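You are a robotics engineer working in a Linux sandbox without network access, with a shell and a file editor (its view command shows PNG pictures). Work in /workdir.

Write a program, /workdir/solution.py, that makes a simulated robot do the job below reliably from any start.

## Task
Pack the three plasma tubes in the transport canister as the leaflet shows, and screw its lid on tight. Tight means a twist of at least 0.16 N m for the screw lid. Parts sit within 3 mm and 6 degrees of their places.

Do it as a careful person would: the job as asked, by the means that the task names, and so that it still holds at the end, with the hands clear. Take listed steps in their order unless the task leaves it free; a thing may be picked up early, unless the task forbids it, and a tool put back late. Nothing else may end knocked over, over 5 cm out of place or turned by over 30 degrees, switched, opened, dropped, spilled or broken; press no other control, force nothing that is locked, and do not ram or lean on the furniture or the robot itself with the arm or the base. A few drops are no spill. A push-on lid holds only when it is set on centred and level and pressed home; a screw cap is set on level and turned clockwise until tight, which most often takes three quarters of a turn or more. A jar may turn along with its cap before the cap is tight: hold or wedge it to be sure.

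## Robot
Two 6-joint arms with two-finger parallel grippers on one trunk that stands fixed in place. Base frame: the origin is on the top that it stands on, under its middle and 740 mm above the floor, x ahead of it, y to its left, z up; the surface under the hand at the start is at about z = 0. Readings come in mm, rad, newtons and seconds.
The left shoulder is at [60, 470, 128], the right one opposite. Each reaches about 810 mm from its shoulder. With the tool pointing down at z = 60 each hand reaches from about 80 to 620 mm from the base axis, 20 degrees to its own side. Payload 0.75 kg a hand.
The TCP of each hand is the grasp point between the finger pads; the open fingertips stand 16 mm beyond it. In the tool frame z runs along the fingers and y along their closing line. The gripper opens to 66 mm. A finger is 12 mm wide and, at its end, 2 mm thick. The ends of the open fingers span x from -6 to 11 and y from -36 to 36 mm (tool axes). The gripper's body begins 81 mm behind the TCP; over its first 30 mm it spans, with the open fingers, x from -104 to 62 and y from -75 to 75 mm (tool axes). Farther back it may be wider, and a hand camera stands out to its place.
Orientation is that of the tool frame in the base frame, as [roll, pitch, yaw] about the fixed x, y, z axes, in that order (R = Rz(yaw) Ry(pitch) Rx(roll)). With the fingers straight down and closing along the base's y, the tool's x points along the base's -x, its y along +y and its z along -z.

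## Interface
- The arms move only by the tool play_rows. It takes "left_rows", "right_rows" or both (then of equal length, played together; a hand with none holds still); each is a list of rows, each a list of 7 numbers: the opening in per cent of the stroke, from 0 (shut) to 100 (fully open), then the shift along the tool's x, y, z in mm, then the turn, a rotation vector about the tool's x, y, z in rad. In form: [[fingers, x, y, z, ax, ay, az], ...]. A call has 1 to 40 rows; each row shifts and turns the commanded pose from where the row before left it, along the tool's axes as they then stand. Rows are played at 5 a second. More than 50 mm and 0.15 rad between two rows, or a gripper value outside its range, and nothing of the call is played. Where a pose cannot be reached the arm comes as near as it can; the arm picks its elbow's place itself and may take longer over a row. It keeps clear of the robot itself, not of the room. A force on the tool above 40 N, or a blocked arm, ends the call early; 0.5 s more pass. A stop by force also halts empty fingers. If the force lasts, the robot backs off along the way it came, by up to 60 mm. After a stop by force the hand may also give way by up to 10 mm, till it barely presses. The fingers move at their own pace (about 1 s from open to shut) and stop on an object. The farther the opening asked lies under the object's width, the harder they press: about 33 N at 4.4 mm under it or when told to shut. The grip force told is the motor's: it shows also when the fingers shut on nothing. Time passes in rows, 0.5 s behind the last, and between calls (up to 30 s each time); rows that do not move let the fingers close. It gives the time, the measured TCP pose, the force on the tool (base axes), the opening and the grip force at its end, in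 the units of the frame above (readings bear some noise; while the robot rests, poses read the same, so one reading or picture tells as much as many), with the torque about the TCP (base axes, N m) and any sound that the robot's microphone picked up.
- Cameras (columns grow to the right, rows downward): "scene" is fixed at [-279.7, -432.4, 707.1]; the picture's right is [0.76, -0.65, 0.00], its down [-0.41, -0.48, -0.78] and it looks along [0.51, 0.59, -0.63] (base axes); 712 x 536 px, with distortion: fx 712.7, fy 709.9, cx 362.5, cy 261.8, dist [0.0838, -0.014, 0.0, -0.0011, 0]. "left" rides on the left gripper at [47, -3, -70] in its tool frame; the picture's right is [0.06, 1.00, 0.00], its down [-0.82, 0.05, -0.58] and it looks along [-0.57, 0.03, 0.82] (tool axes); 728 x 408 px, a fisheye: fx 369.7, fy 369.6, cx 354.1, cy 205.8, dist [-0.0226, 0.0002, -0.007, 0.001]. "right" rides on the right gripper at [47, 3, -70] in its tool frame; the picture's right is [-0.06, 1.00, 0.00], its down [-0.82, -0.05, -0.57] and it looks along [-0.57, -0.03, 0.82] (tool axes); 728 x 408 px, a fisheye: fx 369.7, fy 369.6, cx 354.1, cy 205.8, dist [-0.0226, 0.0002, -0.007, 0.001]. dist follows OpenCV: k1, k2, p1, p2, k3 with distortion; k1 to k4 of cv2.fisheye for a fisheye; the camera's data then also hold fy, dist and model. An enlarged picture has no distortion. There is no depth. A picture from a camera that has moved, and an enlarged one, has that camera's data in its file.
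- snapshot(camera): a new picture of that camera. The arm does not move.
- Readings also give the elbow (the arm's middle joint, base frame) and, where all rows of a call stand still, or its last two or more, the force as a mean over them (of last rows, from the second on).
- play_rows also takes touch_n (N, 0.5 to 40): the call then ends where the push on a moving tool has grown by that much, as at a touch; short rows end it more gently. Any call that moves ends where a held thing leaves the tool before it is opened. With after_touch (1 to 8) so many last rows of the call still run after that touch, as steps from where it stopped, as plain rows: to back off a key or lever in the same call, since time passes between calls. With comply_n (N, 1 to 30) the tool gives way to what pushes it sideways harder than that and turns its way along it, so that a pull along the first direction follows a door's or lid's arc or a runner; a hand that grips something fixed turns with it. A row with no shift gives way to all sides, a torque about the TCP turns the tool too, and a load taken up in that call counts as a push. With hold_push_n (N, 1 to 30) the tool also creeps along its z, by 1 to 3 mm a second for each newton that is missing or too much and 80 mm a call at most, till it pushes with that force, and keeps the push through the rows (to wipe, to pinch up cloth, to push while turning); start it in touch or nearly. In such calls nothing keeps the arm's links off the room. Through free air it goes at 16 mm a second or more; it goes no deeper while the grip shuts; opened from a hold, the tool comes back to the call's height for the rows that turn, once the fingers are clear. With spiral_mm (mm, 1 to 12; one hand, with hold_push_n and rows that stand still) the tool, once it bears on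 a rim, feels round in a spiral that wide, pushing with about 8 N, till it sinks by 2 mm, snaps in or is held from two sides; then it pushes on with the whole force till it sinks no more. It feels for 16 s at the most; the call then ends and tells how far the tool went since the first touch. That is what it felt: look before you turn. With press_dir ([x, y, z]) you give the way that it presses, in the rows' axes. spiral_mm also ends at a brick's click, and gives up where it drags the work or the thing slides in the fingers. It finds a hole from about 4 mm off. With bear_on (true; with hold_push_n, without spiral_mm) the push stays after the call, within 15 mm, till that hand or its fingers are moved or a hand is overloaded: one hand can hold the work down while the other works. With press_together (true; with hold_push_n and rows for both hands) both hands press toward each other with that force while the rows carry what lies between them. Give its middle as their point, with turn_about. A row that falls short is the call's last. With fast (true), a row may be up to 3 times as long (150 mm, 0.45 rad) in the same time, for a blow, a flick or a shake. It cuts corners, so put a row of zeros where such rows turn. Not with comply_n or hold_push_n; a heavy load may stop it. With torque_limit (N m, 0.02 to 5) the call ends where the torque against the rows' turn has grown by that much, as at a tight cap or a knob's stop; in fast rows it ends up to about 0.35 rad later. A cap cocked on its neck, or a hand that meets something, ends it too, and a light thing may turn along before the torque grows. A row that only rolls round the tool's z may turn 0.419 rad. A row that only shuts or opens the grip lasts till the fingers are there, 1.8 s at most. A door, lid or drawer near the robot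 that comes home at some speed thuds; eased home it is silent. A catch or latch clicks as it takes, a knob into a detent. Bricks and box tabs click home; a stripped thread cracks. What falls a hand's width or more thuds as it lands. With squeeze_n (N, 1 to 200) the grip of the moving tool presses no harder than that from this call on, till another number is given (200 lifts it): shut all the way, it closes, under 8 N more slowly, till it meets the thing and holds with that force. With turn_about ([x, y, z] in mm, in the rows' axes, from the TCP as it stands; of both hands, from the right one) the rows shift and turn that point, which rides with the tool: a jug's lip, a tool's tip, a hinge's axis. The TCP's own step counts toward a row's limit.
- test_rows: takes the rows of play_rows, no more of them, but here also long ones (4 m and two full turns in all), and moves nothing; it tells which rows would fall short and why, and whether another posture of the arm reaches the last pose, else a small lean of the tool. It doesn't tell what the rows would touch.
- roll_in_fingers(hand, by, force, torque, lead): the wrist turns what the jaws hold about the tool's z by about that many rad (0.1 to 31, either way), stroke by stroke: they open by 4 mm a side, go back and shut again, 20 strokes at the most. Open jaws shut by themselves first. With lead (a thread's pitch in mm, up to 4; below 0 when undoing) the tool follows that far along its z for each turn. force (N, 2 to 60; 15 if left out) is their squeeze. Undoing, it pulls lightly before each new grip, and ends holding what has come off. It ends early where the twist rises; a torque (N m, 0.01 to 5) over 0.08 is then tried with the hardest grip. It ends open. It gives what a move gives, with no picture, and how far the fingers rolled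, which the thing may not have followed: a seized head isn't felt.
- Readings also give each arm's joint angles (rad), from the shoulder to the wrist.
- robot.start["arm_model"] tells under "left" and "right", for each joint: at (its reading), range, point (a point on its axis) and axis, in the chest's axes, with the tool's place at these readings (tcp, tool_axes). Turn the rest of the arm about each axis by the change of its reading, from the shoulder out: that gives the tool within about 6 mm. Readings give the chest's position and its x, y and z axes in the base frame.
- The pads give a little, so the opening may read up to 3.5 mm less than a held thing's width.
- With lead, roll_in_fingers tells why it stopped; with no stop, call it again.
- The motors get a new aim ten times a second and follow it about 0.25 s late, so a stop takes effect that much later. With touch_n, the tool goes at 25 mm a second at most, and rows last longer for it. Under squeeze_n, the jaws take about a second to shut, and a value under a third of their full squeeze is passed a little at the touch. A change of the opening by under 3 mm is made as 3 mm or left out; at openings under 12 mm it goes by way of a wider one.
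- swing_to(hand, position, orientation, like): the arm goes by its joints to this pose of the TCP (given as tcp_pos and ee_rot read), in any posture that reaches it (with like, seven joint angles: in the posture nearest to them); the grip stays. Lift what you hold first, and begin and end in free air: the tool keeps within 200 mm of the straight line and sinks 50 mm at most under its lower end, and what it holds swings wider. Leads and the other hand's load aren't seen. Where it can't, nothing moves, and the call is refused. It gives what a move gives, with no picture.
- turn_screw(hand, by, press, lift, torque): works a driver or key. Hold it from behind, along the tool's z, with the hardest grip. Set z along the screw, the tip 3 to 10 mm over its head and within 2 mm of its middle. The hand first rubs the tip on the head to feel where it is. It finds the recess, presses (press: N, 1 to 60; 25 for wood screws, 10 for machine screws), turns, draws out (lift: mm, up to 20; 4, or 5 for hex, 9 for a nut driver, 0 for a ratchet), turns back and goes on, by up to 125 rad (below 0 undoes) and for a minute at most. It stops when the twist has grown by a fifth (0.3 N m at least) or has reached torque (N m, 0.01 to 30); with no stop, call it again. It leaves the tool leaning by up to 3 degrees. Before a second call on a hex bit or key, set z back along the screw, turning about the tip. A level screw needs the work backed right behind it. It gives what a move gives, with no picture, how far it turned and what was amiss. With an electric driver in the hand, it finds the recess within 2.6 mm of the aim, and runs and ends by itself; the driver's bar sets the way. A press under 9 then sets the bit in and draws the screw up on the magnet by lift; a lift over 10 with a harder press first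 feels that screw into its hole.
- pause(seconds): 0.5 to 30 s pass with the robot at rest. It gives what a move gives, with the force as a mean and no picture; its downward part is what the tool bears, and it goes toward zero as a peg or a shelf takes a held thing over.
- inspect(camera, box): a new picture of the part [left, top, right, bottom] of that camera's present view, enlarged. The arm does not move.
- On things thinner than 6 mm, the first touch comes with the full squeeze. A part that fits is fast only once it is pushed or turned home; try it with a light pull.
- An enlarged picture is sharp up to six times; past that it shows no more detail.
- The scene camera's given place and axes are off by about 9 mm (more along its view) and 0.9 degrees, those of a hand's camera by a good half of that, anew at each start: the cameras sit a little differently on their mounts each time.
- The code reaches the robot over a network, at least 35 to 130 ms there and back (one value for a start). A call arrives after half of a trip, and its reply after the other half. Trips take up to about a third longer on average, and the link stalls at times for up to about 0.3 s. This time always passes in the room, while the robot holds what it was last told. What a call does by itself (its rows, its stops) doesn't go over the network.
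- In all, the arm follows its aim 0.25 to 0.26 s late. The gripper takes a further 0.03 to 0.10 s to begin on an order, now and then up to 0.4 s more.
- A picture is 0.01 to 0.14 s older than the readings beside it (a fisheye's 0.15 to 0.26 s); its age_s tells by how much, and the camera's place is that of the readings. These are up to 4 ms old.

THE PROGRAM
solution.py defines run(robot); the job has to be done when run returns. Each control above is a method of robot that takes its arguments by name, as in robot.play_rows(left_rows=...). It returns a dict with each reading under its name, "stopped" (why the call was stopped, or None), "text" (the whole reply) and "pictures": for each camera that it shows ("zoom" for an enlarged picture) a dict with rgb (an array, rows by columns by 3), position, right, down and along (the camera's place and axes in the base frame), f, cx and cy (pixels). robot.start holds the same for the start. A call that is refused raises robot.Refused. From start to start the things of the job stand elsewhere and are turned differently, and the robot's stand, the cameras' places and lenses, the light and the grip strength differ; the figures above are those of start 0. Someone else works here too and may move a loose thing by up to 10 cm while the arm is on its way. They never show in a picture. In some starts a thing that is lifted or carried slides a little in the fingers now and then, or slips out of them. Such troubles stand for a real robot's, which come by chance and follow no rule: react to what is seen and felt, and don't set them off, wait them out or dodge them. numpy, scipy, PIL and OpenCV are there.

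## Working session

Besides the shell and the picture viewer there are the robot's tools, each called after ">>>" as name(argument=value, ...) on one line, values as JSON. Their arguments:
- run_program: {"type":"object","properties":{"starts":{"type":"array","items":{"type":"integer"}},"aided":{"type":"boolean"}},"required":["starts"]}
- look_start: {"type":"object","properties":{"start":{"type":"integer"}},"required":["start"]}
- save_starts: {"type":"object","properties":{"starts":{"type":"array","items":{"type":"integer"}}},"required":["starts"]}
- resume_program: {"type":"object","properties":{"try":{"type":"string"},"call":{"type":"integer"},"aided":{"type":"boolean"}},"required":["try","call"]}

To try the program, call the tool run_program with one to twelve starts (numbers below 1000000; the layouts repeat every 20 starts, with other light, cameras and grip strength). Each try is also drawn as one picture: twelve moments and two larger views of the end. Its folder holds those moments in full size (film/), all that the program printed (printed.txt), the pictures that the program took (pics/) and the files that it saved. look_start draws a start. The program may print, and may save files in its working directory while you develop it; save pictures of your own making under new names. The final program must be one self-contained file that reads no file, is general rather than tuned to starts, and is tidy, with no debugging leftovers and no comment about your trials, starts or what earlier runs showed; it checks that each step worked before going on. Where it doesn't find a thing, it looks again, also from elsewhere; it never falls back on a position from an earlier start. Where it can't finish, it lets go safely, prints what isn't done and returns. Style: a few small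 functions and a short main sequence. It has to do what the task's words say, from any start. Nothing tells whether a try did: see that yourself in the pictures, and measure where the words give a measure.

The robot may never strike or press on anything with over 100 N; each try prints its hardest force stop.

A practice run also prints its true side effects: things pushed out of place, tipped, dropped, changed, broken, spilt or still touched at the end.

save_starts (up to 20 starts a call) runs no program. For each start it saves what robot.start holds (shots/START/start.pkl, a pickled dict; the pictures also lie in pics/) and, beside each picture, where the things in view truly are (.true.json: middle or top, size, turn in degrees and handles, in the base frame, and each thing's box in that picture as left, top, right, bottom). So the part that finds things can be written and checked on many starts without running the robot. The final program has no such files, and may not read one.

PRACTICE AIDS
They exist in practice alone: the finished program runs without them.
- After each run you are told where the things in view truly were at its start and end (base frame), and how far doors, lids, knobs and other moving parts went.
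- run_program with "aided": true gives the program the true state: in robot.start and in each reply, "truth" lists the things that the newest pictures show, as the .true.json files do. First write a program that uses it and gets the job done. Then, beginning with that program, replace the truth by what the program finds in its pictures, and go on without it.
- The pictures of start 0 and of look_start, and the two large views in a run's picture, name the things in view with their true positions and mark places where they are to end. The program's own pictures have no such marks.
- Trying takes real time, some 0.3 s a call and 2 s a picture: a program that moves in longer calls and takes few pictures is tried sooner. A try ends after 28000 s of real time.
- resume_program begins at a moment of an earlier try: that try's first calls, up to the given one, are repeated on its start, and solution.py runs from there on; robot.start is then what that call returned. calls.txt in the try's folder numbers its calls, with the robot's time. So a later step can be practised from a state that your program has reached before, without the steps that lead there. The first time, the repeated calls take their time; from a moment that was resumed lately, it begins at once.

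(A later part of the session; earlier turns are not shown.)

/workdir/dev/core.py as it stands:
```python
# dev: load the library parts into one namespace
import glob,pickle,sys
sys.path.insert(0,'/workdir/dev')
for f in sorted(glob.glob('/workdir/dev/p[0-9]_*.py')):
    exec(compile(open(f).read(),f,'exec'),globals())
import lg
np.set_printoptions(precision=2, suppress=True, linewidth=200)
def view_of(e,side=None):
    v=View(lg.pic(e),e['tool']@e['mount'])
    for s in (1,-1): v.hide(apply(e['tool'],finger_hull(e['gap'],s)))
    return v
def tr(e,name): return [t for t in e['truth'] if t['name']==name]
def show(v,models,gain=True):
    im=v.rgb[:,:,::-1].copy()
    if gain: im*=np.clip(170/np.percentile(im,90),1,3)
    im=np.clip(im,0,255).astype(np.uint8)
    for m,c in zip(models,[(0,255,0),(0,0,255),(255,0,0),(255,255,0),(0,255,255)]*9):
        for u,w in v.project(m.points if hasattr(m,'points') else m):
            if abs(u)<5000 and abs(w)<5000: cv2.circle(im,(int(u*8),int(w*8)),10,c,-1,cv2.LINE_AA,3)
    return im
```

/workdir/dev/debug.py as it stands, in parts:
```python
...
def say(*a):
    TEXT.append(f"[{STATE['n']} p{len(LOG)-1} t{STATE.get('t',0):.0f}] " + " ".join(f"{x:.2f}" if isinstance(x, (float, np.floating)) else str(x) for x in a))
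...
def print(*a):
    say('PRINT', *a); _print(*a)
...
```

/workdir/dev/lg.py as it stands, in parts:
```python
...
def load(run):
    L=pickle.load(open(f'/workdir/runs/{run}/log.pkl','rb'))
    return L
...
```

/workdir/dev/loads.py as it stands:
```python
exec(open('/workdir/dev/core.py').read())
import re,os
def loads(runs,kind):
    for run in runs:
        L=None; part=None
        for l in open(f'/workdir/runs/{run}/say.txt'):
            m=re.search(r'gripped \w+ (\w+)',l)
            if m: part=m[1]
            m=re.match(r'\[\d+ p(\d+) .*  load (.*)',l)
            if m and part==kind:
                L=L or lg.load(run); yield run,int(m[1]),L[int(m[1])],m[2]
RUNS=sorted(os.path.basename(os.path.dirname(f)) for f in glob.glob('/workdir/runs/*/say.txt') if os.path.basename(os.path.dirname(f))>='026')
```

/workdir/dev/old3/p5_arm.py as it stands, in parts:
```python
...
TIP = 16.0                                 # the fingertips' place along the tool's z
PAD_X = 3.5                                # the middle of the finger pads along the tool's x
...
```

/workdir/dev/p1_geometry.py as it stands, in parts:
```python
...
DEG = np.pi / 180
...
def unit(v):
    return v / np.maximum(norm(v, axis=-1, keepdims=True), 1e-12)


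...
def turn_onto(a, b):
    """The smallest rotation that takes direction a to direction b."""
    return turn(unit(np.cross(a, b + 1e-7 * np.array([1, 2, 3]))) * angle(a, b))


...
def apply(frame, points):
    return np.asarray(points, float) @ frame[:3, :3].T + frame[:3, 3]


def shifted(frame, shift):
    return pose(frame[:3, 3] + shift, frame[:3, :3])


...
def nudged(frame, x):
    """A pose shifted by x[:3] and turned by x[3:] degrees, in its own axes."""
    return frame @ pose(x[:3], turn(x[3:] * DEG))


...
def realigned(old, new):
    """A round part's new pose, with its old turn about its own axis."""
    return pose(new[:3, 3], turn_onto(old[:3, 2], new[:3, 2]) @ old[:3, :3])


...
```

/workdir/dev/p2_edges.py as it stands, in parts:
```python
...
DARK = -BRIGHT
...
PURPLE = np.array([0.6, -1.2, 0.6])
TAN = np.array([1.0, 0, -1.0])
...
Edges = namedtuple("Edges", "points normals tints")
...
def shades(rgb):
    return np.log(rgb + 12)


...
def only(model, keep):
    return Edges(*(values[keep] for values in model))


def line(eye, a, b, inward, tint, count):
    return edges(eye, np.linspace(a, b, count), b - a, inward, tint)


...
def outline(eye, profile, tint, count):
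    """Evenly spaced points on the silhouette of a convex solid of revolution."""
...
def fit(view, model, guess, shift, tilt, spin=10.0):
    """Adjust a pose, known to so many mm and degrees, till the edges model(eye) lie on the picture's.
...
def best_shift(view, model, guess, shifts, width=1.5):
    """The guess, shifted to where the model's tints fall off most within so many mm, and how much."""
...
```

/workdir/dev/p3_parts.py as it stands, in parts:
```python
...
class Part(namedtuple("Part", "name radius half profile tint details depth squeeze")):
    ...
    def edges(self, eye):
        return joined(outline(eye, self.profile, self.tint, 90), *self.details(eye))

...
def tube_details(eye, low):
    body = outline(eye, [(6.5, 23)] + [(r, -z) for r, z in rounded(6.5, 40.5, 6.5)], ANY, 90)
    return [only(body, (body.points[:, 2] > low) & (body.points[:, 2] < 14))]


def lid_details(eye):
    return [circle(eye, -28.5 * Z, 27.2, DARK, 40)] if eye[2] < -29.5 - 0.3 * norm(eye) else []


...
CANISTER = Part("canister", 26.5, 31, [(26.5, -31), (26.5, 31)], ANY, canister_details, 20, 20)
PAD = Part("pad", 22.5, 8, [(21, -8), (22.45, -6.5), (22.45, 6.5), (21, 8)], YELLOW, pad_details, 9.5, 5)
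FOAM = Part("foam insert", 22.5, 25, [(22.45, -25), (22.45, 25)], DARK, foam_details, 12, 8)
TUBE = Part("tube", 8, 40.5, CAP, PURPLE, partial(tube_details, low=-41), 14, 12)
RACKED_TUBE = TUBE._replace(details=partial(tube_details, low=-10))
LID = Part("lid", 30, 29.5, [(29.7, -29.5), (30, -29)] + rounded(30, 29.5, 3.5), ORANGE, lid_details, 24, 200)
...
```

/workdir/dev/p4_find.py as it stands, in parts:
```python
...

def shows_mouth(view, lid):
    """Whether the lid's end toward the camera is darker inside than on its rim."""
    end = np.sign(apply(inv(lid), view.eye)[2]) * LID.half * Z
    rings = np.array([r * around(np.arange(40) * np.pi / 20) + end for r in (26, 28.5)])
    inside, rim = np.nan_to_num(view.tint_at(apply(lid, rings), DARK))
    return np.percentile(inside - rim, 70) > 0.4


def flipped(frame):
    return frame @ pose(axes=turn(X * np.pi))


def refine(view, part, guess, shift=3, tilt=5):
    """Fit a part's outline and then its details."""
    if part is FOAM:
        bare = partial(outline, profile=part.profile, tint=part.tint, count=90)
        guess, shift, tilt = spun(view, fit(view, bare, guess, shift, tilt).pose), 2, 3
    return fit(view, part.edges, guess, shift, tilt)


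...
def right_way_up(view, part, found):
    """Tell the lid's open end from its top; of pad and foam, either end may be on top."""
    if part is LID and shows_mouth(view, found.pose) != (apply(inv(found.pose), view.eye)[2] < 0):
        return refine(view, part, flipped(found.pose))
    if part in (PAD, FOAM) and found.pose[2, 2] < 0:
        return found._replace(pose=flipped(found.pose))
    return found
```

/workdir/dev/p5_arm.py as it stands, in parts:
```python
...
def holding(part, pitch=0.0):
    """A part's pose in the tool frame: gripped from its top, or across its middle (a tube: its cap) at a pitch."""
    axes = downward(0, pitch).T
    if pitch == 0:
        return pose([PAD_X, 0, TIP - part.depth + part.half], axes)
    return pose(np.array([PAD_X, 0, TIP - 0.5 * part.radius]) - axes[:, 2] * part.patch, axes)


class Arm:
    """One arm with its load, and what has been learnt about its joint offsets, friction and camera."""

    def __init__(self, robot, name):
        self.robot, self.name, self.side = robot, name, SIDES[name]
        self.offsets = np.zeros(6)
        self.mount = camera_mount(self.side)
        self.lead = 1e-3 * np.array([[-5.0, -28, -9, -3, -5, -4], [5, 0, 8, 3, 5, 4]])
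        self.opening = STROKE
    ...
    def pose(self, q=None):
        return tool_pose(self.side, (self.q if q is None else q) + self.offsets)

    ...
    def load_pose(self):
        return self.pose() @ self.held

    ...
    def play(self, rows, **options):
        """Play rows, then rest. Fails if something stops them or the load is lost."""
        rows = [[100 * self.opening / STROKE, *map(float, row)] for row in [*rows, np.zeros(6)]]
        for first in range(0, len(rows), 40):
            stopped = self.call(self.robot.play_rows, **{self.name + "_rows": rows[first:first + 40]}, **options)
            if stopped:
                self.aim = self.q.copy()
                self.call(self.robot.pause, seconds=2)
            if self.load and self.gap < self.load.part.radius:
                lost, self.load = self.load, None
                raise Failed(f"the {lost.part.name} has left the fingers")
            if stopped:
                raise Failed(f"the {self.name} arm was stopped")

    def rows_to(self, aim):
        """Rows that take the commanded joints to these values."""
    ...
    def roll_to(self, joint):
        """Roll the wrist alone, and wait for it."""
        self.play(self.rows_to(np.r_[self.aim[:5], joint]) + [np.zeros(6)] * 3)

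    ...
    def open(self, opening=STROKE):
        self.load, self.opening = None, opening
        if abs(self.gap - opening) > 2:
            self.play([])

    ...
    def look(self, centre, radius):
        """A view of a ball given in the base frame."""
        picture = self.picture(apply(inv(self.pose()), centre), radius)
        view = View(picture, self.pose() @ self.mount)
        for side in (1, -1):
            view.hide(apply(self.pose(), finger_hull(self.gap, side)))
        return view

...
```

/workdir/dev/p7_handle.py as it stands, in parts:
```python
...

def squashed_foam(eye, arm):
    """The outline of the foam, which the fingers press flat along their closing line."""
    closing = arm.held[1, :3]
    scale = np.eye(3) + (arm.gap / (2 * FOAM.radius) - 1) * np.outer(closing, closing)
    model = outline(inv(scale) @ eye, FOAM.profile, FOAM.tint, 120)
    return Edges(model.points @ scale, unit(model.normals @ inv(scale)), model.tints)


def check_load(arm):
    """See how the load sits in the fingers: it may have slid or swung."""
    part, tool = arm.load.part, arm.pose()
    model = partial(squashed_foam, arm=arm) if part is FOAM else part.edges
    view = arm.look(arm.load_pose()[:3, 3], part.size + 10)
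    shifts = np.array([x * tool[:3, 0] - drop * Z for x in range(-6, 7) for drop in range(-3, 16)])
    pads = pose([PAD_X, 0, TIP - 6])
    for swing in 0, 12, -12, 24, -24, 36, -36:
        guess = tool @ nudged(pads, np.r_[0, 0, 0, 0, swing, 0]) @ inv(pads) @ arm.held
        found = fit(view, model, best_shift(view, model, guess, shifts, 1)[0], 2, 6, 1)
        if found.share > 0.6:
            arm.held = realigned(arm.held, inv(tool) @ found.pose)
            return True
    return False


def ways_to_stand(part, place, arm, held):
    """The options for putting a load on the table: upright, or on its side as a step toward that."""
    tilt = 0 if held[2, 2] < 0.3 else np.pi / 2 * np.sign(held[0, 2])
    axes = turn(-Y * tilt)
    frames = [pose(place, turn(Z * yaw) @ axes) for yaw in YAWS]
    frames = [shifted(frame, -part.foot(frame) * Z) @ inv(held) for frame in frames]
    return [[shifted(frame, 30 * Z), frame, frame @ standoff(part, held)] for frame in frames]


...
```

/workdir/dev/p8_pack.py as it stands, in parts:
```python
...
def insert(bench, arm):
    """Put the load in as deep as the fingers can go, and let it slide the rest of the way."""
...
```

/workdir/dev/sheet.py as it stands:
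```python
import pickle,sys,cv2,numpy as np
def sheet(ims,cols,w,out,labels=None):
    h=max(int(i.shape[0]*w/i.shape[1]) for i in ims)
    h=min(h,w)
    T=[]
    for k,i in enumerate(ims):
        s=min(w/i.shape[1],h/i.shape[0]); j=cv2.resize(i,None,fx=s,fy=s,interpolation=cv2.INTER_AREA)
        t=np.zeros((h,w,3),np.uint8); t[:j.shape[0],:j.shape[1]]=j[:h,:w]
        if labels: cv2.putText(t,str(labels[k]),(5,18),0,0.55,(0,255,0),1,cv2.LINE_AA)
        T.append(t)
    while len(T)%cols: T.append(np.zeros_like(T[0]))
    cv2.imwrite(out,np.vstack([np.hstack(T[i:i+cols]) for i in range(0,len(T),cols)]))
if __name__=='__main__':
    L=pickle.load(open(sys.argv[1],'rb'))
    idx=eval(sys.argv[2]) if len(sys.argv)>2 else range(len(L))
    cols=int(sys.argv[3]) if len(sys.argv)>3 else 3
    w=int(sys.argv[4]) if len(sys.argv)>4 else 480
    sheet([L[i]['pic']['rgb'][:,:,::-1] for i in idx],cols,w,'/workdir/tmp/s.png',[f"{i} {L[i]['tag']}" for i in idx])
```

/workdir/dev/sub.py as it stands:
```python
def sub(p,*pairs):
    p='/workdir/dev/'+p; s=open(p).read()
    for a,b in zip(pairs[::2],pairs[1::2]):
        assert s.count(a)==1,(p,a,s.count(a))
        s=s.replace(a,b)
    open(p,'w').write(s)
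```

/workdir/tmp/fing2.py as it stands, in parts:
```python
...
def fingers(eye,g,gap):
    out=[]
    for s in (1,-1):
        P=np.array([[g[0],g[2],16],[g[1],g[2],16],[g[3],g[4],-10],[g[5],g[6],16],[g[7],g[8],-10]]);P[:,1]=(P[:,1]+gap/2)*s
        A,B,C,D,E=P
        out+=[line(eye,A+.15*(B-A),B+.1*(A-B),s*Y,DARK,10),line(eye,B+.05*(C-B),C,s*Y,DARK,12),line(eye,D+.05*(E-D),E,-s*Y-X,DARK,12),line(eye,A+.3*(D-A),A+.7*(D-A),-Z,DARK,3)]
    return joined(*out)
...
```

View /workdir/tmp/s.png

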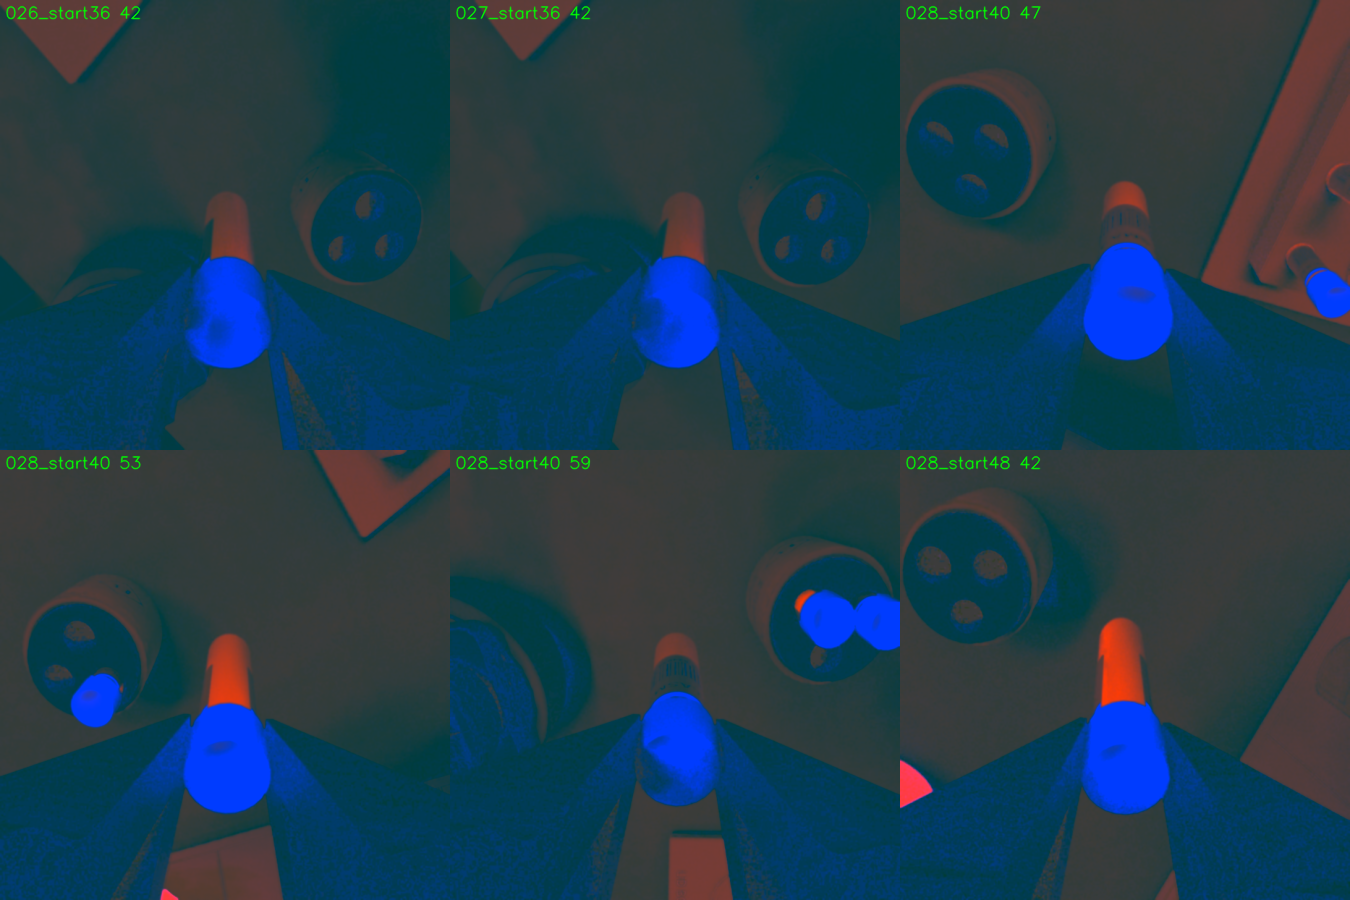

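```bash
cd /workdir && cat > tmp/e1.py <<'E'
import sys; sys.path.insert(0,'/workdir/dev')
from sub import sub
sub('p3_parts.py','''    return [only(body, (body''','''    body.tints[body.points[:, 2] < -18] = TAN
    return [only(body, (body''')
s=open('/workdir/dev/p7_handle.py').read()
a,b=s.index('def squashed_foam'),s.index('def ways_to_stand')
s=s[:a]+'''def check_load(arm):
    """See how the load sits in the fingers."""
    part = arm.load.part
    view = arm.look(arm.load_pose()[:3, 3], part.size + 14)
    found = find_in_fingers(view, part, arm.pose(), arm.held, arm.gap)
    if found.share > 0.6:
        arm.held = realigned(arm.held, inv(arm.pose()) @ found.pose)
    return found.share > 0.6


'''+s[b:]
open('/workdir/dev/p7_handle.py','w').write(s)
sub('p5_arm.py','''class Arm:''','''def squashed_foam(eye, closing, gap):
    """The outline of the foam when the fingers press it flat along their closing line."""
    scale = np.eye(3) + (gap / (2 * FOAM.radius) - 1) * np.outer(closing, closing)
    model = outline(inv(scale) @ eye, FOAM.profile, FOAM.tint, 120)
    return Edges(model.points @ scale, unit(model.normals @ inv(scale)), model.tints)


def find_in_fingers(view, part, tool, held, gap):
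    """Fit a part that may have slid in the fingers or swung about their closing line."""
    model = partial(squashed_foam, closing=held[1, :3], gap=gap) if part is FOAM else part.edges
    shifts = np.array([x * tool[:3, 0] - drop * Z for x in np.arange(-5, 5.1, 0.5) for drop in range(-4, 12)])
    pads = pose([PAD_X, 0, TIP - 6])
    swung = [tool @ nudged(pads, np.r_[0, 0, 0, 0, swing, 0]) @ inv(pads) @ held for swing in range(-36, 37, 3)]
    guesses = sorted((best_shift(view, model, guess, shifts, 0.8) for guess in swung), key=lambda guess: -guess[1])
    fits = [fit(view, model, guess, 1.5, 3, 1) for guess in [tool @ held] + [guess for guess, _ in guesses[:4]]]
    return max(fits, key=lambda found: found.share - norm((found.pose - tool @ held)[:3, 3]) / 200)


class Arm:''','''[*rows, np.zeros(6)]]''','''[*rows, *np.zeros((4, 6))]]''',
'''        """Roll the wrist alone, and wait for it."""
        self.play(self.rows_to(np.r_[self.aim[:5], joint]) + [np.zeros(6)] * 3)''','''        """Roll the wrist alone."""
        self.play(self.rows_to(np.r_[self.aim[:5], joint]))''',
'''TIP - 0.5 * part.radius]''','''TIP - min(0.5 * part.radius, 0.3 * part.half)]''')
E
python3 tmp/e1.py; cat > tmp/t3.py <<'E'
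exec(open('/workdir/dev/loads.py').read())
import time
rng=np.random.default_rng(0); pads=pose([PAD_X,0,TIP-6])
for kind,part in (('tube',TUBE),('lid',LID),('pad',PAD),('foam',FOAM),('canister',CANISTER)):
  for run,i,e,txt in loads(RUNS,kind):
    n=[float(x) for x in re.findall(r'-?\d+\.\d*',txt)]
    held=realigned(holding(part),pose(n[:3],turn_onto(Z,unit(np.array(n[3:6])))))
    if (run,i) in (('028_start40',59),('028_start40',62)): held=holding(part)
    if (run,i)==('028_start48',63): held=holding(part,135*DEG)
    v=view_of(e); t=time.time(); f=find_in_fingers(v,part,e['tool'],held,e['gap']); t=time.time()-t
    true=realigned(held,inv(e['tool'])@f.pose); errs=[]
    for k in range(4):
        sh=e['tool'][:3,:3].T@(rng.uniform(-2,8)*Z)+X*rng.uniform(-3,3)
        h=nudged(pads,np.r_[0,0,0,0,rng.uniform(-25,25)*(k>1),0])@inv(pads)@shifted(true,sh)
        g=find_in_fingers(v,part,e['tool'],h,e['gap'])
        errs.append(norm(apply(inv(f.pose)@g.pose,-part.half*Z)[:2]))
    print(kind,run,i,txt[:22],'| %.2f'%f.share,true[:3,3].round(1),true[:3,2],np.round(errs,1),'%.1fs'%t)
E
python3 tmp/t3.py
```

```text
tube 026_start36 42 [ 3.3 -0.1 40. ] ax[ 0 | 0.94 [ 3.3 -0.1 39.8] [ 0.01  0.   -1.  ] [0. 0. 0. 0.] 0.2s
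tube 026_start36 48 [ 2.7  0.7 40.6] ax[ 0 | 0.96 [ 2.7  0.7 40.5] [ 0.01 -0.02 -1.  ] [0. 0. 0. 0.] 0.3s
tube 027_start36 42 [ 3.4  0.7 39.8] ax[ 0 | 0.96 [ 3.5  0.7 39.6] [ 0.02 -0.02 -1.  ] [0. 0. 0. 0.] 0.3s
tube 027_start36 48 [ 1.9  0.  41.3] ax[ 0 | 0.91 [ 1.9  0.  41.3] [ 0.01  0.   -1.  ] [0.1 0.  0.  0. ] 0.3s
tube 027_start36 54 [ 1.7 -0.5 39. ] ax[ 0 | 0.87 [ 1.8 -0.5 38.7] [ 0.02  0.02 -1.  ] [0. 0. 0. 0.] 0.2s
tube 028_start40 47 [ 4.6 -0.4 40.3] ax[ 0 | 0.86 [ 4.6 -0.4 40.3] [ 0.01  0.02 -1.  ] [0. 0. 0. 0.] 0.2s
tube 028_start40 53 [ 3.6  0.3 41. ] ax[-0 | 0.95 [ 3.7  0.2 40.8] [ 0.   -0.01 -1.  ] [0. 0. 0. 0.] 0.3s
tube 028_start40 59 [-5.   0.4 55.5] ax[ 0 | 0.82 [ 4.  -0.2 42.1] [ 0.01  0.01 -1.  ] [0.  0.  0.1 0. ] 0.3s
tube 028_start40 62 [-13.1  -0.2  65.9] ax | 0.81 [ 3.8 -0.2 54.3] [-0.21  0.02 -0.98] [1.8 2.8 2.3 2.2] 0.3s
tube 028_start40 72 [-22.9   0.1  28.5] ax | 0.82 [-22.8   0.   28.3] [ 0.88 -0.   -0.47] [0.  0.  1.7 0. ] 0.3s
tube 028_start40 79 [-23.    0.4  28.8] ax | 0.80 [-22.8   0.2  28.4] [ 0.88  0.   -0.47] [0.  1.7 1.7 0.1] 0.3s
tube 028_start40 86 [-23.8   0.3  30.3] ax | 0.78 [-24.1   0.3  30.7] [ 0.89  0.   -0.45] [0.  0.1 0.1 0. ] 0.2s
tube 028_start40 88 [-24.5   0.6  31.5] ax | 0.74 [-24.7   0.7  31.6] [ 0.89  0.01 -0.45] [0.2 0.8 0.2 0.4] 0.3s
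tube 028_start48 42 [ 5.1  0.1 40.2] ax[ 0 | 0.91 [ 5.2  0.  39.9] [ 0. -0. -1.] [0. 0. 0. 0.] 0.3s
tube 028_start48 48 [ 4.8 -0.3 39.9] ax[ 0 | 0.85 [ 4.8 -0.3 39.9] [ 0.    0.01 -1.  ] [0.1 0.1 0.1 0. ] 0.3s
tube 028_start48 54 [ 1.   0.9 40.4] ax[ 0 | 0.87 [ 1.   0.9 40.4] [ 0.02 -0.03 -1.  ] [0. 0. 0. 0.] 0.3s
lid 027_start36 60 [ 6.  -0.3 20.2] ax[ 0 | 0.88 [ 6.  -0.3 20.2] [ 0.02  0.02 -1.  ] [0. 0. 0. 0.] 0.2s
lid 028_start48 60 [ 4.9 -0.1  1.9] ax[-0 | 0.94 [ 5.  -0.1  1.4] [-0.67 -0.01 -0.74] [0. 0. 0. 0.] 0.2s
lid 028_start48 63 [ 1.1 -0.1  9.4] ax[0. | 0.98 [7.6 0.  3.3] [0.65 0.   0.76] [0. 0. 0. 0.] 0.2s
lid 028_start48 66 [ 3.6  0.1 -0.1] ax[-0 | 0.89 [3.6 0.  0. ] [-0.72  0.   -0.7 ] [0.1 0.1 0.1 0.1] 0.2s
lid 028_start48 68 [ 3.2 -0.1 20.5] ax[ 0 | 0.97 [ 3.1 -0.1 20.5] [-0.    0.01 -1.  ] [0. 0. 0. 0.] 0.2s
pad 026_start36 31 [ 4.3  0.1 12.7] ax[ 0 | 1.00 [ 4.3  0.1 12.7] [ 0.01 -0.   -1.  ] [0. 0. 0. 0.] 0.2s
pad 027_start36 31 [ 3.7  0.1 12.8] ax[ 0 | 1.00 [ 3.7  0.1 12.8] [ 0. -0. -1.] [0. 0. 0. 0.] 0.2s
pad 028_start40 31 [ 1.9  0.1 12.7] ax[ 0 | 0.99 [ 1.9  0.1 12.7] [ 0.03 -0.01 -1.  ] [0. 0. 0. 0.] 0.2s
pad 028_start42 35 [ 4.3  0.1 14.3] ax[ 0 | 1.00 [ 4.3  0.2 14.3] [ 0.01  0.   -1.  ] [0. 0. 0. 0.] 0.2s
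pad 028_start48 31 [ 3.5 -0.1 13.3] ax[ 0 | 1.00 [ 3.5 -0.1 13.2] [ 0.06 -0.01 -1.  ] [0. 0. 0. 0.] 0.2s
foam 026_start36 37 [ 5.6  0.1 29.4] ax[ 0 | 0.98 [ 5.6  0.1 29.4] [ 0.01 -0.   -1.  ] [0. 0. 0. 0.] 0.2s
foam 027_start36 36 [ 4.1  0.1 27.6] ax[-0 | 0.99 [ 4.1  0.1 27.6] [-0. -0. -1.] [0. 0. 0. 0.] 0.2s
foam 028_start40 41 [ 3.5 -0.  29.5] ax[-0 | 0.99 [ 3.5 -0.  29.5] [-0.  0. -1.] [0. 0. 0. 0.] 0.2s
foam 028_start42 40 [ 0.4 -0.1 27.7] ax[ 0 | 1.00 [ 0.4 -0.1 27.6] [ 0.01  0.   -1.  ] [0. 0. 0. 0.] 0.3s
foam 028_start48 36 [ 2.3 -0.2 29.2] ax[-0 | 0.95 [ 2.3 -0.2 29.2] [-0.  0. -1.] [0. 0. 0. 0.] 0.2s
canister 028_start42 33 [ 4.  -0.1 25. ] ax[ 0 | 0.92 [ 4.1 -0.1 25. ] [ 0.   -0.01 -1.  ] [0. 0. 0. 0.] 0.3s
canister 028_start58 32 [ 3.3  0.1 22.3] ax[ 0 | 0.91 [ 3.3  0.1 22.3] [ 0.  0. -1.] [0. 0. 0. 0.] 0.3s
```

```bash
cd /workdir && cat > tmp/t4.py <<'E'
exec(open('/workdir/dev/loads.py').read())
from sheet import sheet
e=lg.load('028_start40')[62]; v=view_of(e); tool=e['tool']; held=holding(TUBE); pads=pose([PAD_X,0,TIP-6]); ims=[];lab=[]
shifts = np.array([x * tool[:3, 0] - drop * Z for x in np.arange(-5, 5.1, 0.5) for drop in range(-4, 12)])
for swing in (6,9,12,15,18,21):
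    g=tool @ nudged(pads, np.r_[0, 0, 0, 0, swing, 0]) @ inv(pads) @ held
    b,s=best_shift(v,TUBE.edges,g,shifts,0.8); f=fit(v,TUBE.edges,b,1.5,3,1)
    print(swing,'%.2f'%s,(inv(tool)@b)[:3,3],'%.2f'%f.share,(inv(tool)@f.pose)[:3,2:].T.ravel())
    ims.append(show(v,[apply(f.pose,TUBE.edges(apply(inv(f.pose),v.eye)).points)])[120:700,220:520]); lab.append(str(swing))
cv2.imwrite('/workdir/tmp/s.png',(255*(np.hstack(ims)/255)**0.6).astype(np.uint8))
E
python3 tmp/t4.py
```

```text
6 0.50 [ 2.1   0.05 53.08] 0.78 [-0.14  0.03 -0.99  2.16 -0.41 53.82]
9 0.54 [ 3.29  0.05 52.86] 0.81 [-0.21  0.02 -0.98  3.82 -0.25 54.32]
12 0.58 [ 4.46  0.05 52.55] 0.81 [-0.21  0.02 -0.98  3.85 -0.27 54.26]
15 0.49 [ 5.62  0.05 52.15] 0.79 [-0.2   0.03 -0.98  4.39 -0.09 52.65]
18 0.44 [ 7.75  0.05 51.67] 0.69 [-0.3   0.03 -0.95  6.89 -0.22 53.23]
21 0.40 [ 9.35  0.05 51.1 ] 0.66 [-0.35  0.04 -0.94  7.9  -0.32 53.58]
```

View /workdir/tmp/s.png

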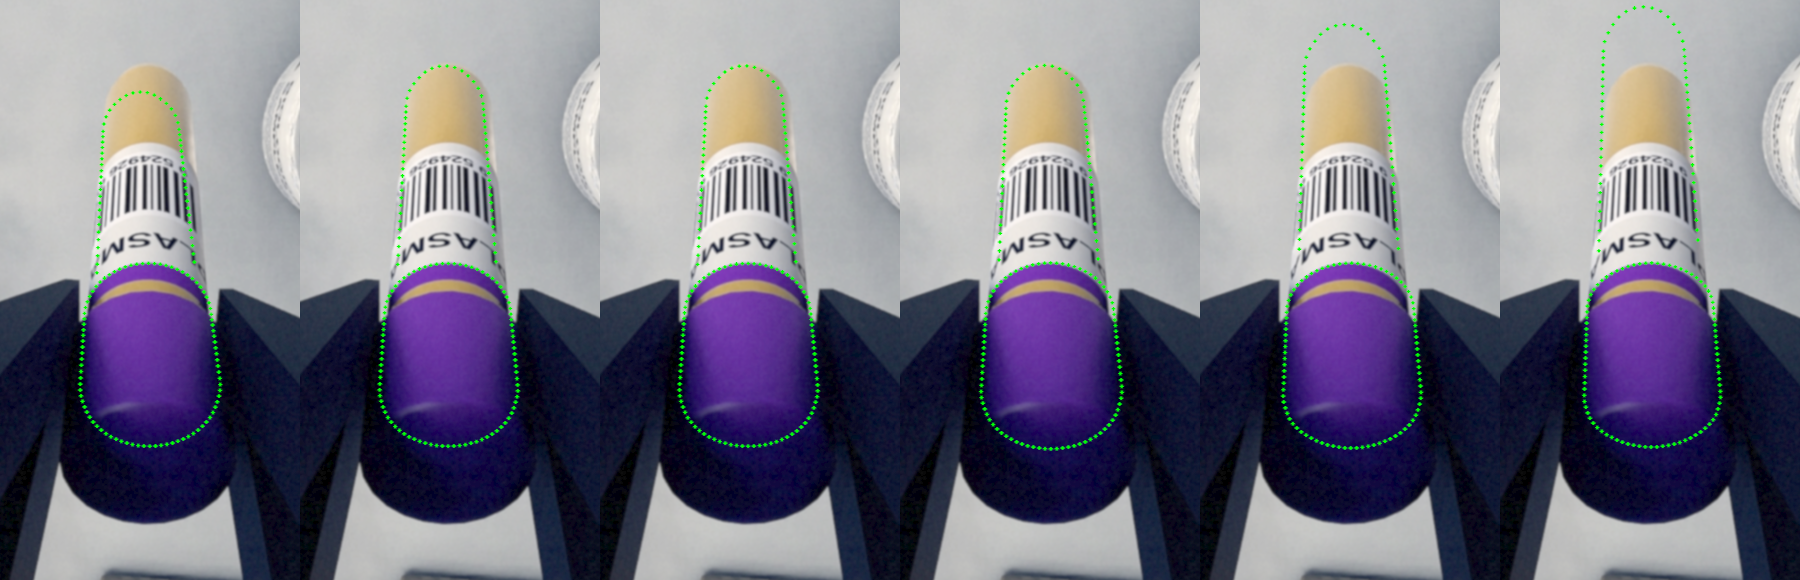

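```bash
cd /workdir && sed -i 's/for drop in range(-4, 12)\])/for drop in range(-12, 12)])/' dev/p5_arm.py && python3 tmp/t3.py | grep -v "^pad\|^foam\|^can" | cut -c1-20,45-200 | sed -n '8,13p;17,30p'; cat > tmp/t5.py <<'E'
exec(open('/workdir/dev/loads.py').read())
RUNS=sorted(os.path.basename(os.path.dirname(f)) for f in glob.glob('/workdir/runs/*/say.txt') if os.path.basename(os.path.dirname(f))>='022')
for run in RUNS:
    L=None
    for l in open(f'/workdir/runs/{run}/say.txt'):
        m=re.match(r'\[\d+ p(\d+) .*  see lid (.*)',l)
        if m:
            L=L or lg.load(run); e=L[int(m[1])]; n=[float(x) for x in re.findall(r'-?\d+\.\d*',m[2])]
            if n[6]<0.5 or 'tool' not in e: continue
            v=view_of(e); g=pose(n[:3],turn_onto(Z,unit(np.array(n[3:6]))))
            eye=apply(inv(g),v.eye)
            if eye[2]<0: g=flipped(g); eye=apply(inv(g),v.eye)
            a=refine(v,LID,g); b=refine(v,LID,flipped(g))
            print(run,m[1],'ang %2.0f'%np.degrees(np.arcsin((eye[2]-29.5)/norm(eye))),'closed %.2f open %.2f'%(a.share,b.share),'mouth',shows_mouth(v,a.pose),'up %.1f'%g[2,2],re.findall(r' t\d+',m[2]))
E
python3 tmp/t5.py
```

```text
tube 028_start40 59  0.82 [ 4.  -0.2 42.1] [ 0.01  0.01 -1.  ] [0.  0.  0.1 0. ] 0.3s
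tube 028_start40 62  0.81 [ 3.8 -0.2 54.3] [-0.21  0.02 -0.98] [1.8 2.8 2.3 2.2] 0.3s
tube 028_start40 72  0.91 [-19.3   0.   22. ] [ 0.85  0.   -0.52] [0.1 0.1 0.1 0. ] 0.3s
tube 028_start40 79  0.80 [-22.8   0.2  28.4] [ 0.88  0.   -0.47] [0.  1.7 1.7 0.1] 0.3s
tube 028_start40 86  0.78 [-24.1   0.3  30.7] [ 0.89  0.   -0.45] [0.  0.1 0.1 0. ] 0.3s
tube 028_start40 88  0.74 [-24.7   0.7  31.6] [ 0.89  0.01 -0.45] [0.2 0.8 1.1 0.4] 0.3s
lid 027_start36 60 [0.88 [ 6.  -0.3 20.2] [ 0.02  0.02 -1.  ] [0. 0. 0. 0.] 0.2s
lid 028_start48 60 [0.94 [ 5.  -0.1  1.4] [-0.67 -0.01 -0.74] [0. 0. 0. 0.] 0.2s
lid 028_start48 63 [0.98 [7.6 0.  3.3] [0.65 0.   0.76] [0. 0. 0. 0.] 0.3s
lid 028_start48 66 [0.89 [3.6 0.  0. ] [-0.72  0.   -0.7 ] [0.1 0.1 0.1 0.1] 0.2s
lid 028_start48 68 [0.97 [ 3.1 -0.1 20.5] [-0.    0.01 -1.  ] [0. 0. 0. 0.] 0.2s
024_start36 12 ang 41 closed 0.94 open 0.69 mouth False up 1.0 [' t0']
025_start36 12 ang 41 closed 0.95 open 0.69 mouth False up 1.0 [' t0']
026_start36 12 ang 41 closed 0.95 open 0.69 mouth False up 1.0 [' t0']
027_start36 12 ang 41 closed 0.95 open 0.69 mouth False up 1.0 [' t0']
027_start36 59 ang 49 closed 0.94 open 0.64 mouth False up 1.0 [' t0']
027_start36 62 ang 50 closed 0.95 open 0.64 mouth False up 1.0 [' t0']
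027_start36 63 ang 50 closed 0.95 open 0.64 mouth False up 1.0 [' t0']
027_start36 64 ang -7 closed 0.99 open 0.87 mouth False up 1.0 [' t0']
027_start36 65 ang 48 closed 0.96 open 0.67 mouth False up 1.0 [' t0']
027_start36 66 ang -6 closed 0.99 open 0.89 mouth False up 1.0 [' t0']
027_start36 67 ang 48 closed 0.98 open 0.71 mouth False up 1.0 [' t0']
027_start36 68 ang 33 closed 0.97 open 0.60 mouth False up 1.0 [' t0']
028_start40 28 ang 41 closed 0.98 open 0.95 mouth True up 1.0 [' t180']
028_start42 30 ang 32 closed 0.96 open 0.70 mouth True up 1.0 [' t10']
028_start48 28 ang -2 closed 0.96 open 0.98 mouth False up 0.0 [' t90']
028_start48 59 ang 12 closed 0.87 open 0.99 mouth False up -0.0 [' t90']
028_start48 61 ang 48 closed 0.98 open 0.98 mouth True up 1.0 [' t180']
028_start48 62 ang 16 closed 0.92 open 0.97 mouth True up 1.0 [' t180']
028_start48 64 ang 21 closed 0.96 open 0.65 mouth False up 0.0 [' t90']
028_start48 65 ang 14 closed 0.99 open 0.87 mouth False up 0.0 [' t90']
028_start48 67 ang 49 closed 0.96 open 0.74 mouth False up 1.0 [' t0']
028_start48 70 ang 48 closed 0.93 open 0.65 mouth False up 1.0 [' t0']
028_start48 71 ang 49 closed 0.96 open 0.65 mouth False up 1.0 [' t0']
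028_start48 72 ang -9 closed 0.90 open 0.94 mouth False up 1.0 [' t0']
028_start48 73 ang 48 closed 0.98 open 0.73 mouth False up 1.0 [' t0']
028_start48 74 ang 30 closed 0.98 open 0.67 mouth True up 1.0 [' t0']
028_start48 75 ang 29 closed 0.96 open 0.70 mouth True up 1.0 [' t0']
028_start48 76 ang 29 closed 0.97 open 0.69 mouth True up 1.0 [' t0']
028_start48 77 ang 29 closed 0.98 open 0.68 mouth True up 1.0 [' t0']
028_start48 78 ang 30 closed 0.98 open 0.67 mouth True up 1.0 [' t0']
028_start58 29 ang 36 closed 0.96 open 0.70 mouth False up 1.0 [' t6']
```

```bash
cd /workdir && cat > tmp/t6.py <<'E'
exec(open('/workdir/dev/loads.py').read())
L=lg.load('028_start40')
for i,(u,v0,v1) in ((62,(365,380,660)),(72,(385,110,360))):
    v=view_of(L[i]); print(i)
    for r in range(v0,v1,20): c=v.rgb[r-2:r+3,u-2:u+3].mean((0,1)); print('  ',r,c.round(0),(shades(c)@PURPLE).round(2),end='')
    print()
v=view_of(L[62])
for r in (500,600):
  print([ (u,v.rgb[r,u].round(0).tolist(),float((shades(v.rgb[r,u])@PURPLE).round(2))) for u in range(260,340,10)])
E
python3 tmp/t6.py
```

```text
62
   380 [179. 170. 180.] 0.06   400 [119.  80.  88.] 0.26   420 [ 61.  20. 118.] 1.33   440 [ 60.  20. 116.] 1.31   460 [ 55.  18. 112.] 1.33   480 [ 51.  16. 107.] 1.35   500 [45. 15. 99.] 1.28   520 [37. 14. 89.] 1.2   540 [16.  4. 57.] 1.2   560 [ 6.  2. 36.] 0.89   580 [ 4.  2. 30.] 0.74   600 [ 2.  1. 18.] 0.56   620 [ 1.  1. 13.] 0.39   640 [ 8.  7. 31.] 0.56
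72
   110 [148. 148. 146.] -0.0   130 [140.  44. 192.] 1.37   150 [145.  47. 197.] 1.34   170 [144.  51. 192.] 1.26   190 [150.  61. 197.] 1.11   210 [148.  65. 193.] 1.02   230 [142.  62. 189.] 1.04   250 [108.  40. 163.] 1.23   270 [11.  7. 36.] 0.69   290 [11.  8. 31.] 0.57   310 [16. 11. 40.] 0.61   330 [16. 12. 38.] 0.56   350 [43. 39. 29.] -0.09
[(260, [3.0, 3.0, 13.0], 0.32), (270, [1.0, 2.0, 10.0], 0.28), (280, [2.0, 3.0, 8.0], 0.16), (290, [1.0, 1.0, 1.0], 0.0), (300, [1.0, 0.0, 4.0], 0.18), (310, [9.0, 4.0, 45.0], 0.96), (320, [18.0, 5.0, 62.0], 1.2), (330, [33.0, 10.0, 83.0], 1.29)]
[(260, [9.0, 13.0, 24.0], 0.1), (270, [14.0, 17.0, 29.0], 0.12), (280, [146.0, 147.0, 144.0], -0.02), (290, [1.0, 1.0, 5.0], 0.22), (300, [1.0, 1.0, 6.0], 0.25), (310, [1.0, 1.0, 9.0], 0.3), (320, [1.0, 1.0, 9.0], 0.29), (330, [2.0, 1.0, 13.0], 0.38)]
```

```bash
cd /workdir && cat > tmp/e1.py <<'E'
import sys; sys.path.insert(0,'/workdir/dev')
from sub import sub
sub('p3_parts.py','CAP, PURPLE, partial','CAP, 0.6 * PURPLE + 0.35 * DARK, partial')
s=open('/workdir/dev/p4_find.py').read()
a,b=s.index('def shows_mouth'),s.index('def flipped')
open('/workdir/dev/p4_find.py','w').write(s[:a]+s[b:])
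sub('p4_find.py','''    if part is LID and shows_mouth(view, found.pose) != (apply(inv(found.pose), view.eye)[2] < 0):
        return refine(view, part, flipped(found.pose))
''','''    def merit(lid):                        # it tells more if the mouth's inner edge matches too
        return lid.share + 0.13 * len(lid_details(apply(inv(lid.pose), view.eye))) + 0.03 * (lid is found)
    if part is LID:
        return max(found, refine(view, part, flipped(found.pose)), key=merit)
''')
E
python3 tmp/e1.py; python3 tmp/t3.py | grep "^tube" | cut -c1-20,45-200; cat > tmp/t7.py <<'E'
exec(open('/workdir/dev/loads.py').read())
for run in RUNS[1:]:
    L=lg.load(run); out=[]
    for l in open(f'/workdir/runs/{run}/say.txt'):
        m=re.match(r'\[\d+ p(\d+) .*  see tube (.*)',l)
        if m:
            e=L[int(m[1])]; n=[float(x) for x in re.findall(r'-?\d+\.\d*',m[2])]
            v=view_of(e); g=pose(n[:3],turn_onto(Z,unit(np.array(n[3:6]))))
            part=RACKED_TUBE if n[5]>0.8 else TUBE
            a=refine(v,part,shifted(g,[1,-1,1])); out.append('%.2f>%.2f(%.1f)'%(n[6],a.share,norm(apply(a.pose,32*Z)-apply(g,32*Z))))
    print(run,*out)
E
python3 tmp/t7.py
```

```text
tube 026_start36 42  0.93 [ 3.3 -0.1 39.8] [ 0.01  0.01 -1.  ] [0.1 0.  0.  0. ] 0.3s
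tube 026_start36 48  0.96 [ 2.7  0.7 40.5] [ 0.01 -0.02 -1.  ] [0. 0. 0. 0.] 0.3s
tube 027_start36 42  0.96 [ 3.4  0.7 39.6] [ 0.02 -0.02 -1.  ] [0. 0. 0. 0.] 0.3s
tube 027_start36 48  0.91 [ 1.9  0.  41.2] [ 0.01  0.   -1.  ] [0.1 0.1 0.1 0.1] 0.3s
tube 027_start36 54  0.87 [ 1.8 -0.5 38.6] [ 0.02  0.02 -1.  ] [0. 0. 0. 0.] 0.3s
tube 028_start40 47  0.86 [ 4.7 -0.4 40. ] [ 0.01  0.02 -1.  ] [0. 0. 0. 0.] 0.3s
tube 028_start40 53  0.94 [ 3.6  0.2 40.9] [-0.   -0.01 -1.  ] [0.1 0.  0.  0. ] 0.3s
tube 028_start40 59  0.82 [ 4.1 -0.2 42. ] [ 0.01  0.01 -1.  ] [0.1 0.  0.  0. ] 0.3s
tube 028_start40 62  0.83 [ 9.  -0.2 31.4] [-0.17  0.01 -0.99] [0.  0.1 0.  0. ] 0.3s
tube 028_start40 72  0.91 [-19.2   0.   21.9] [ 0.85  0.   -0.52] [0.1 0.1 0.1 0.1] 0.3s
tube 028_start40 79  0.89 [-19.2   0.1  21.9] [ 0.85  0.   -0.52] [0.  0.1 0.  0. ] 0.4s
tube 028_start40 86  0.73 [-24.6   0.3  31.7] [ 0.9   0.   -0.44] [0.2 0.1 1.2 0.1] 0.3s
tube 028_start40 88  0.74 [-23.2   0.4  29. ] [ 0.88  0.   -0.47] [0.8 2.  2.  2. ] 0.4s
tube 028_start48 42  0.91 [ 5.2  0.  39.9] [ 0. -0. -1.] [0.  0.  0.1 0. ] 0.3s
tube 028_start48 48  0.85 [ 4.8 -0.3 39.9] [ 0.    0.01 -1.  ] [0.1 0.  0.1 0.1] 0.3s
tube 028_start48 54  0.87 [ 1.   0.9 40.3] [ 0.02 -0.03 -1.  ] [0. 0. 0. 0.] 0.3s
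027_start36 0.91>0.91(0.5) 0.95>0.94(0.2) 0.95>0.95(0.3) 0.96>0.96(0.4) 0.88>0.88(0.2) 0.86>0.86(0.4)
028_start40 0.93>0.92(0.3) 0.96>0.94(0.2) 0.96>0.93(0.4) 0.85>0.84(0.2) 0.97>0.97(0.3) 0.85>0.85(0.4) 0.93>0.94(2.4) 0.99>0.74(2.0)
028_start42 0.90>0.89(0.1) 0.91>0.90(0.2) 0.97>0.92(0.2)
028_start48 0.91>0.92(0.2) 0.93>0.89(0.2) 0.92>0.88(0.4) 0.93>0.93(0.3) 0.94>0.94(0.3) 0.87>0.88(0.4)
028_start58 0.93>0.93(0.2) 0.92>0.94(0.1) 0.97>0.90(0.2)
```

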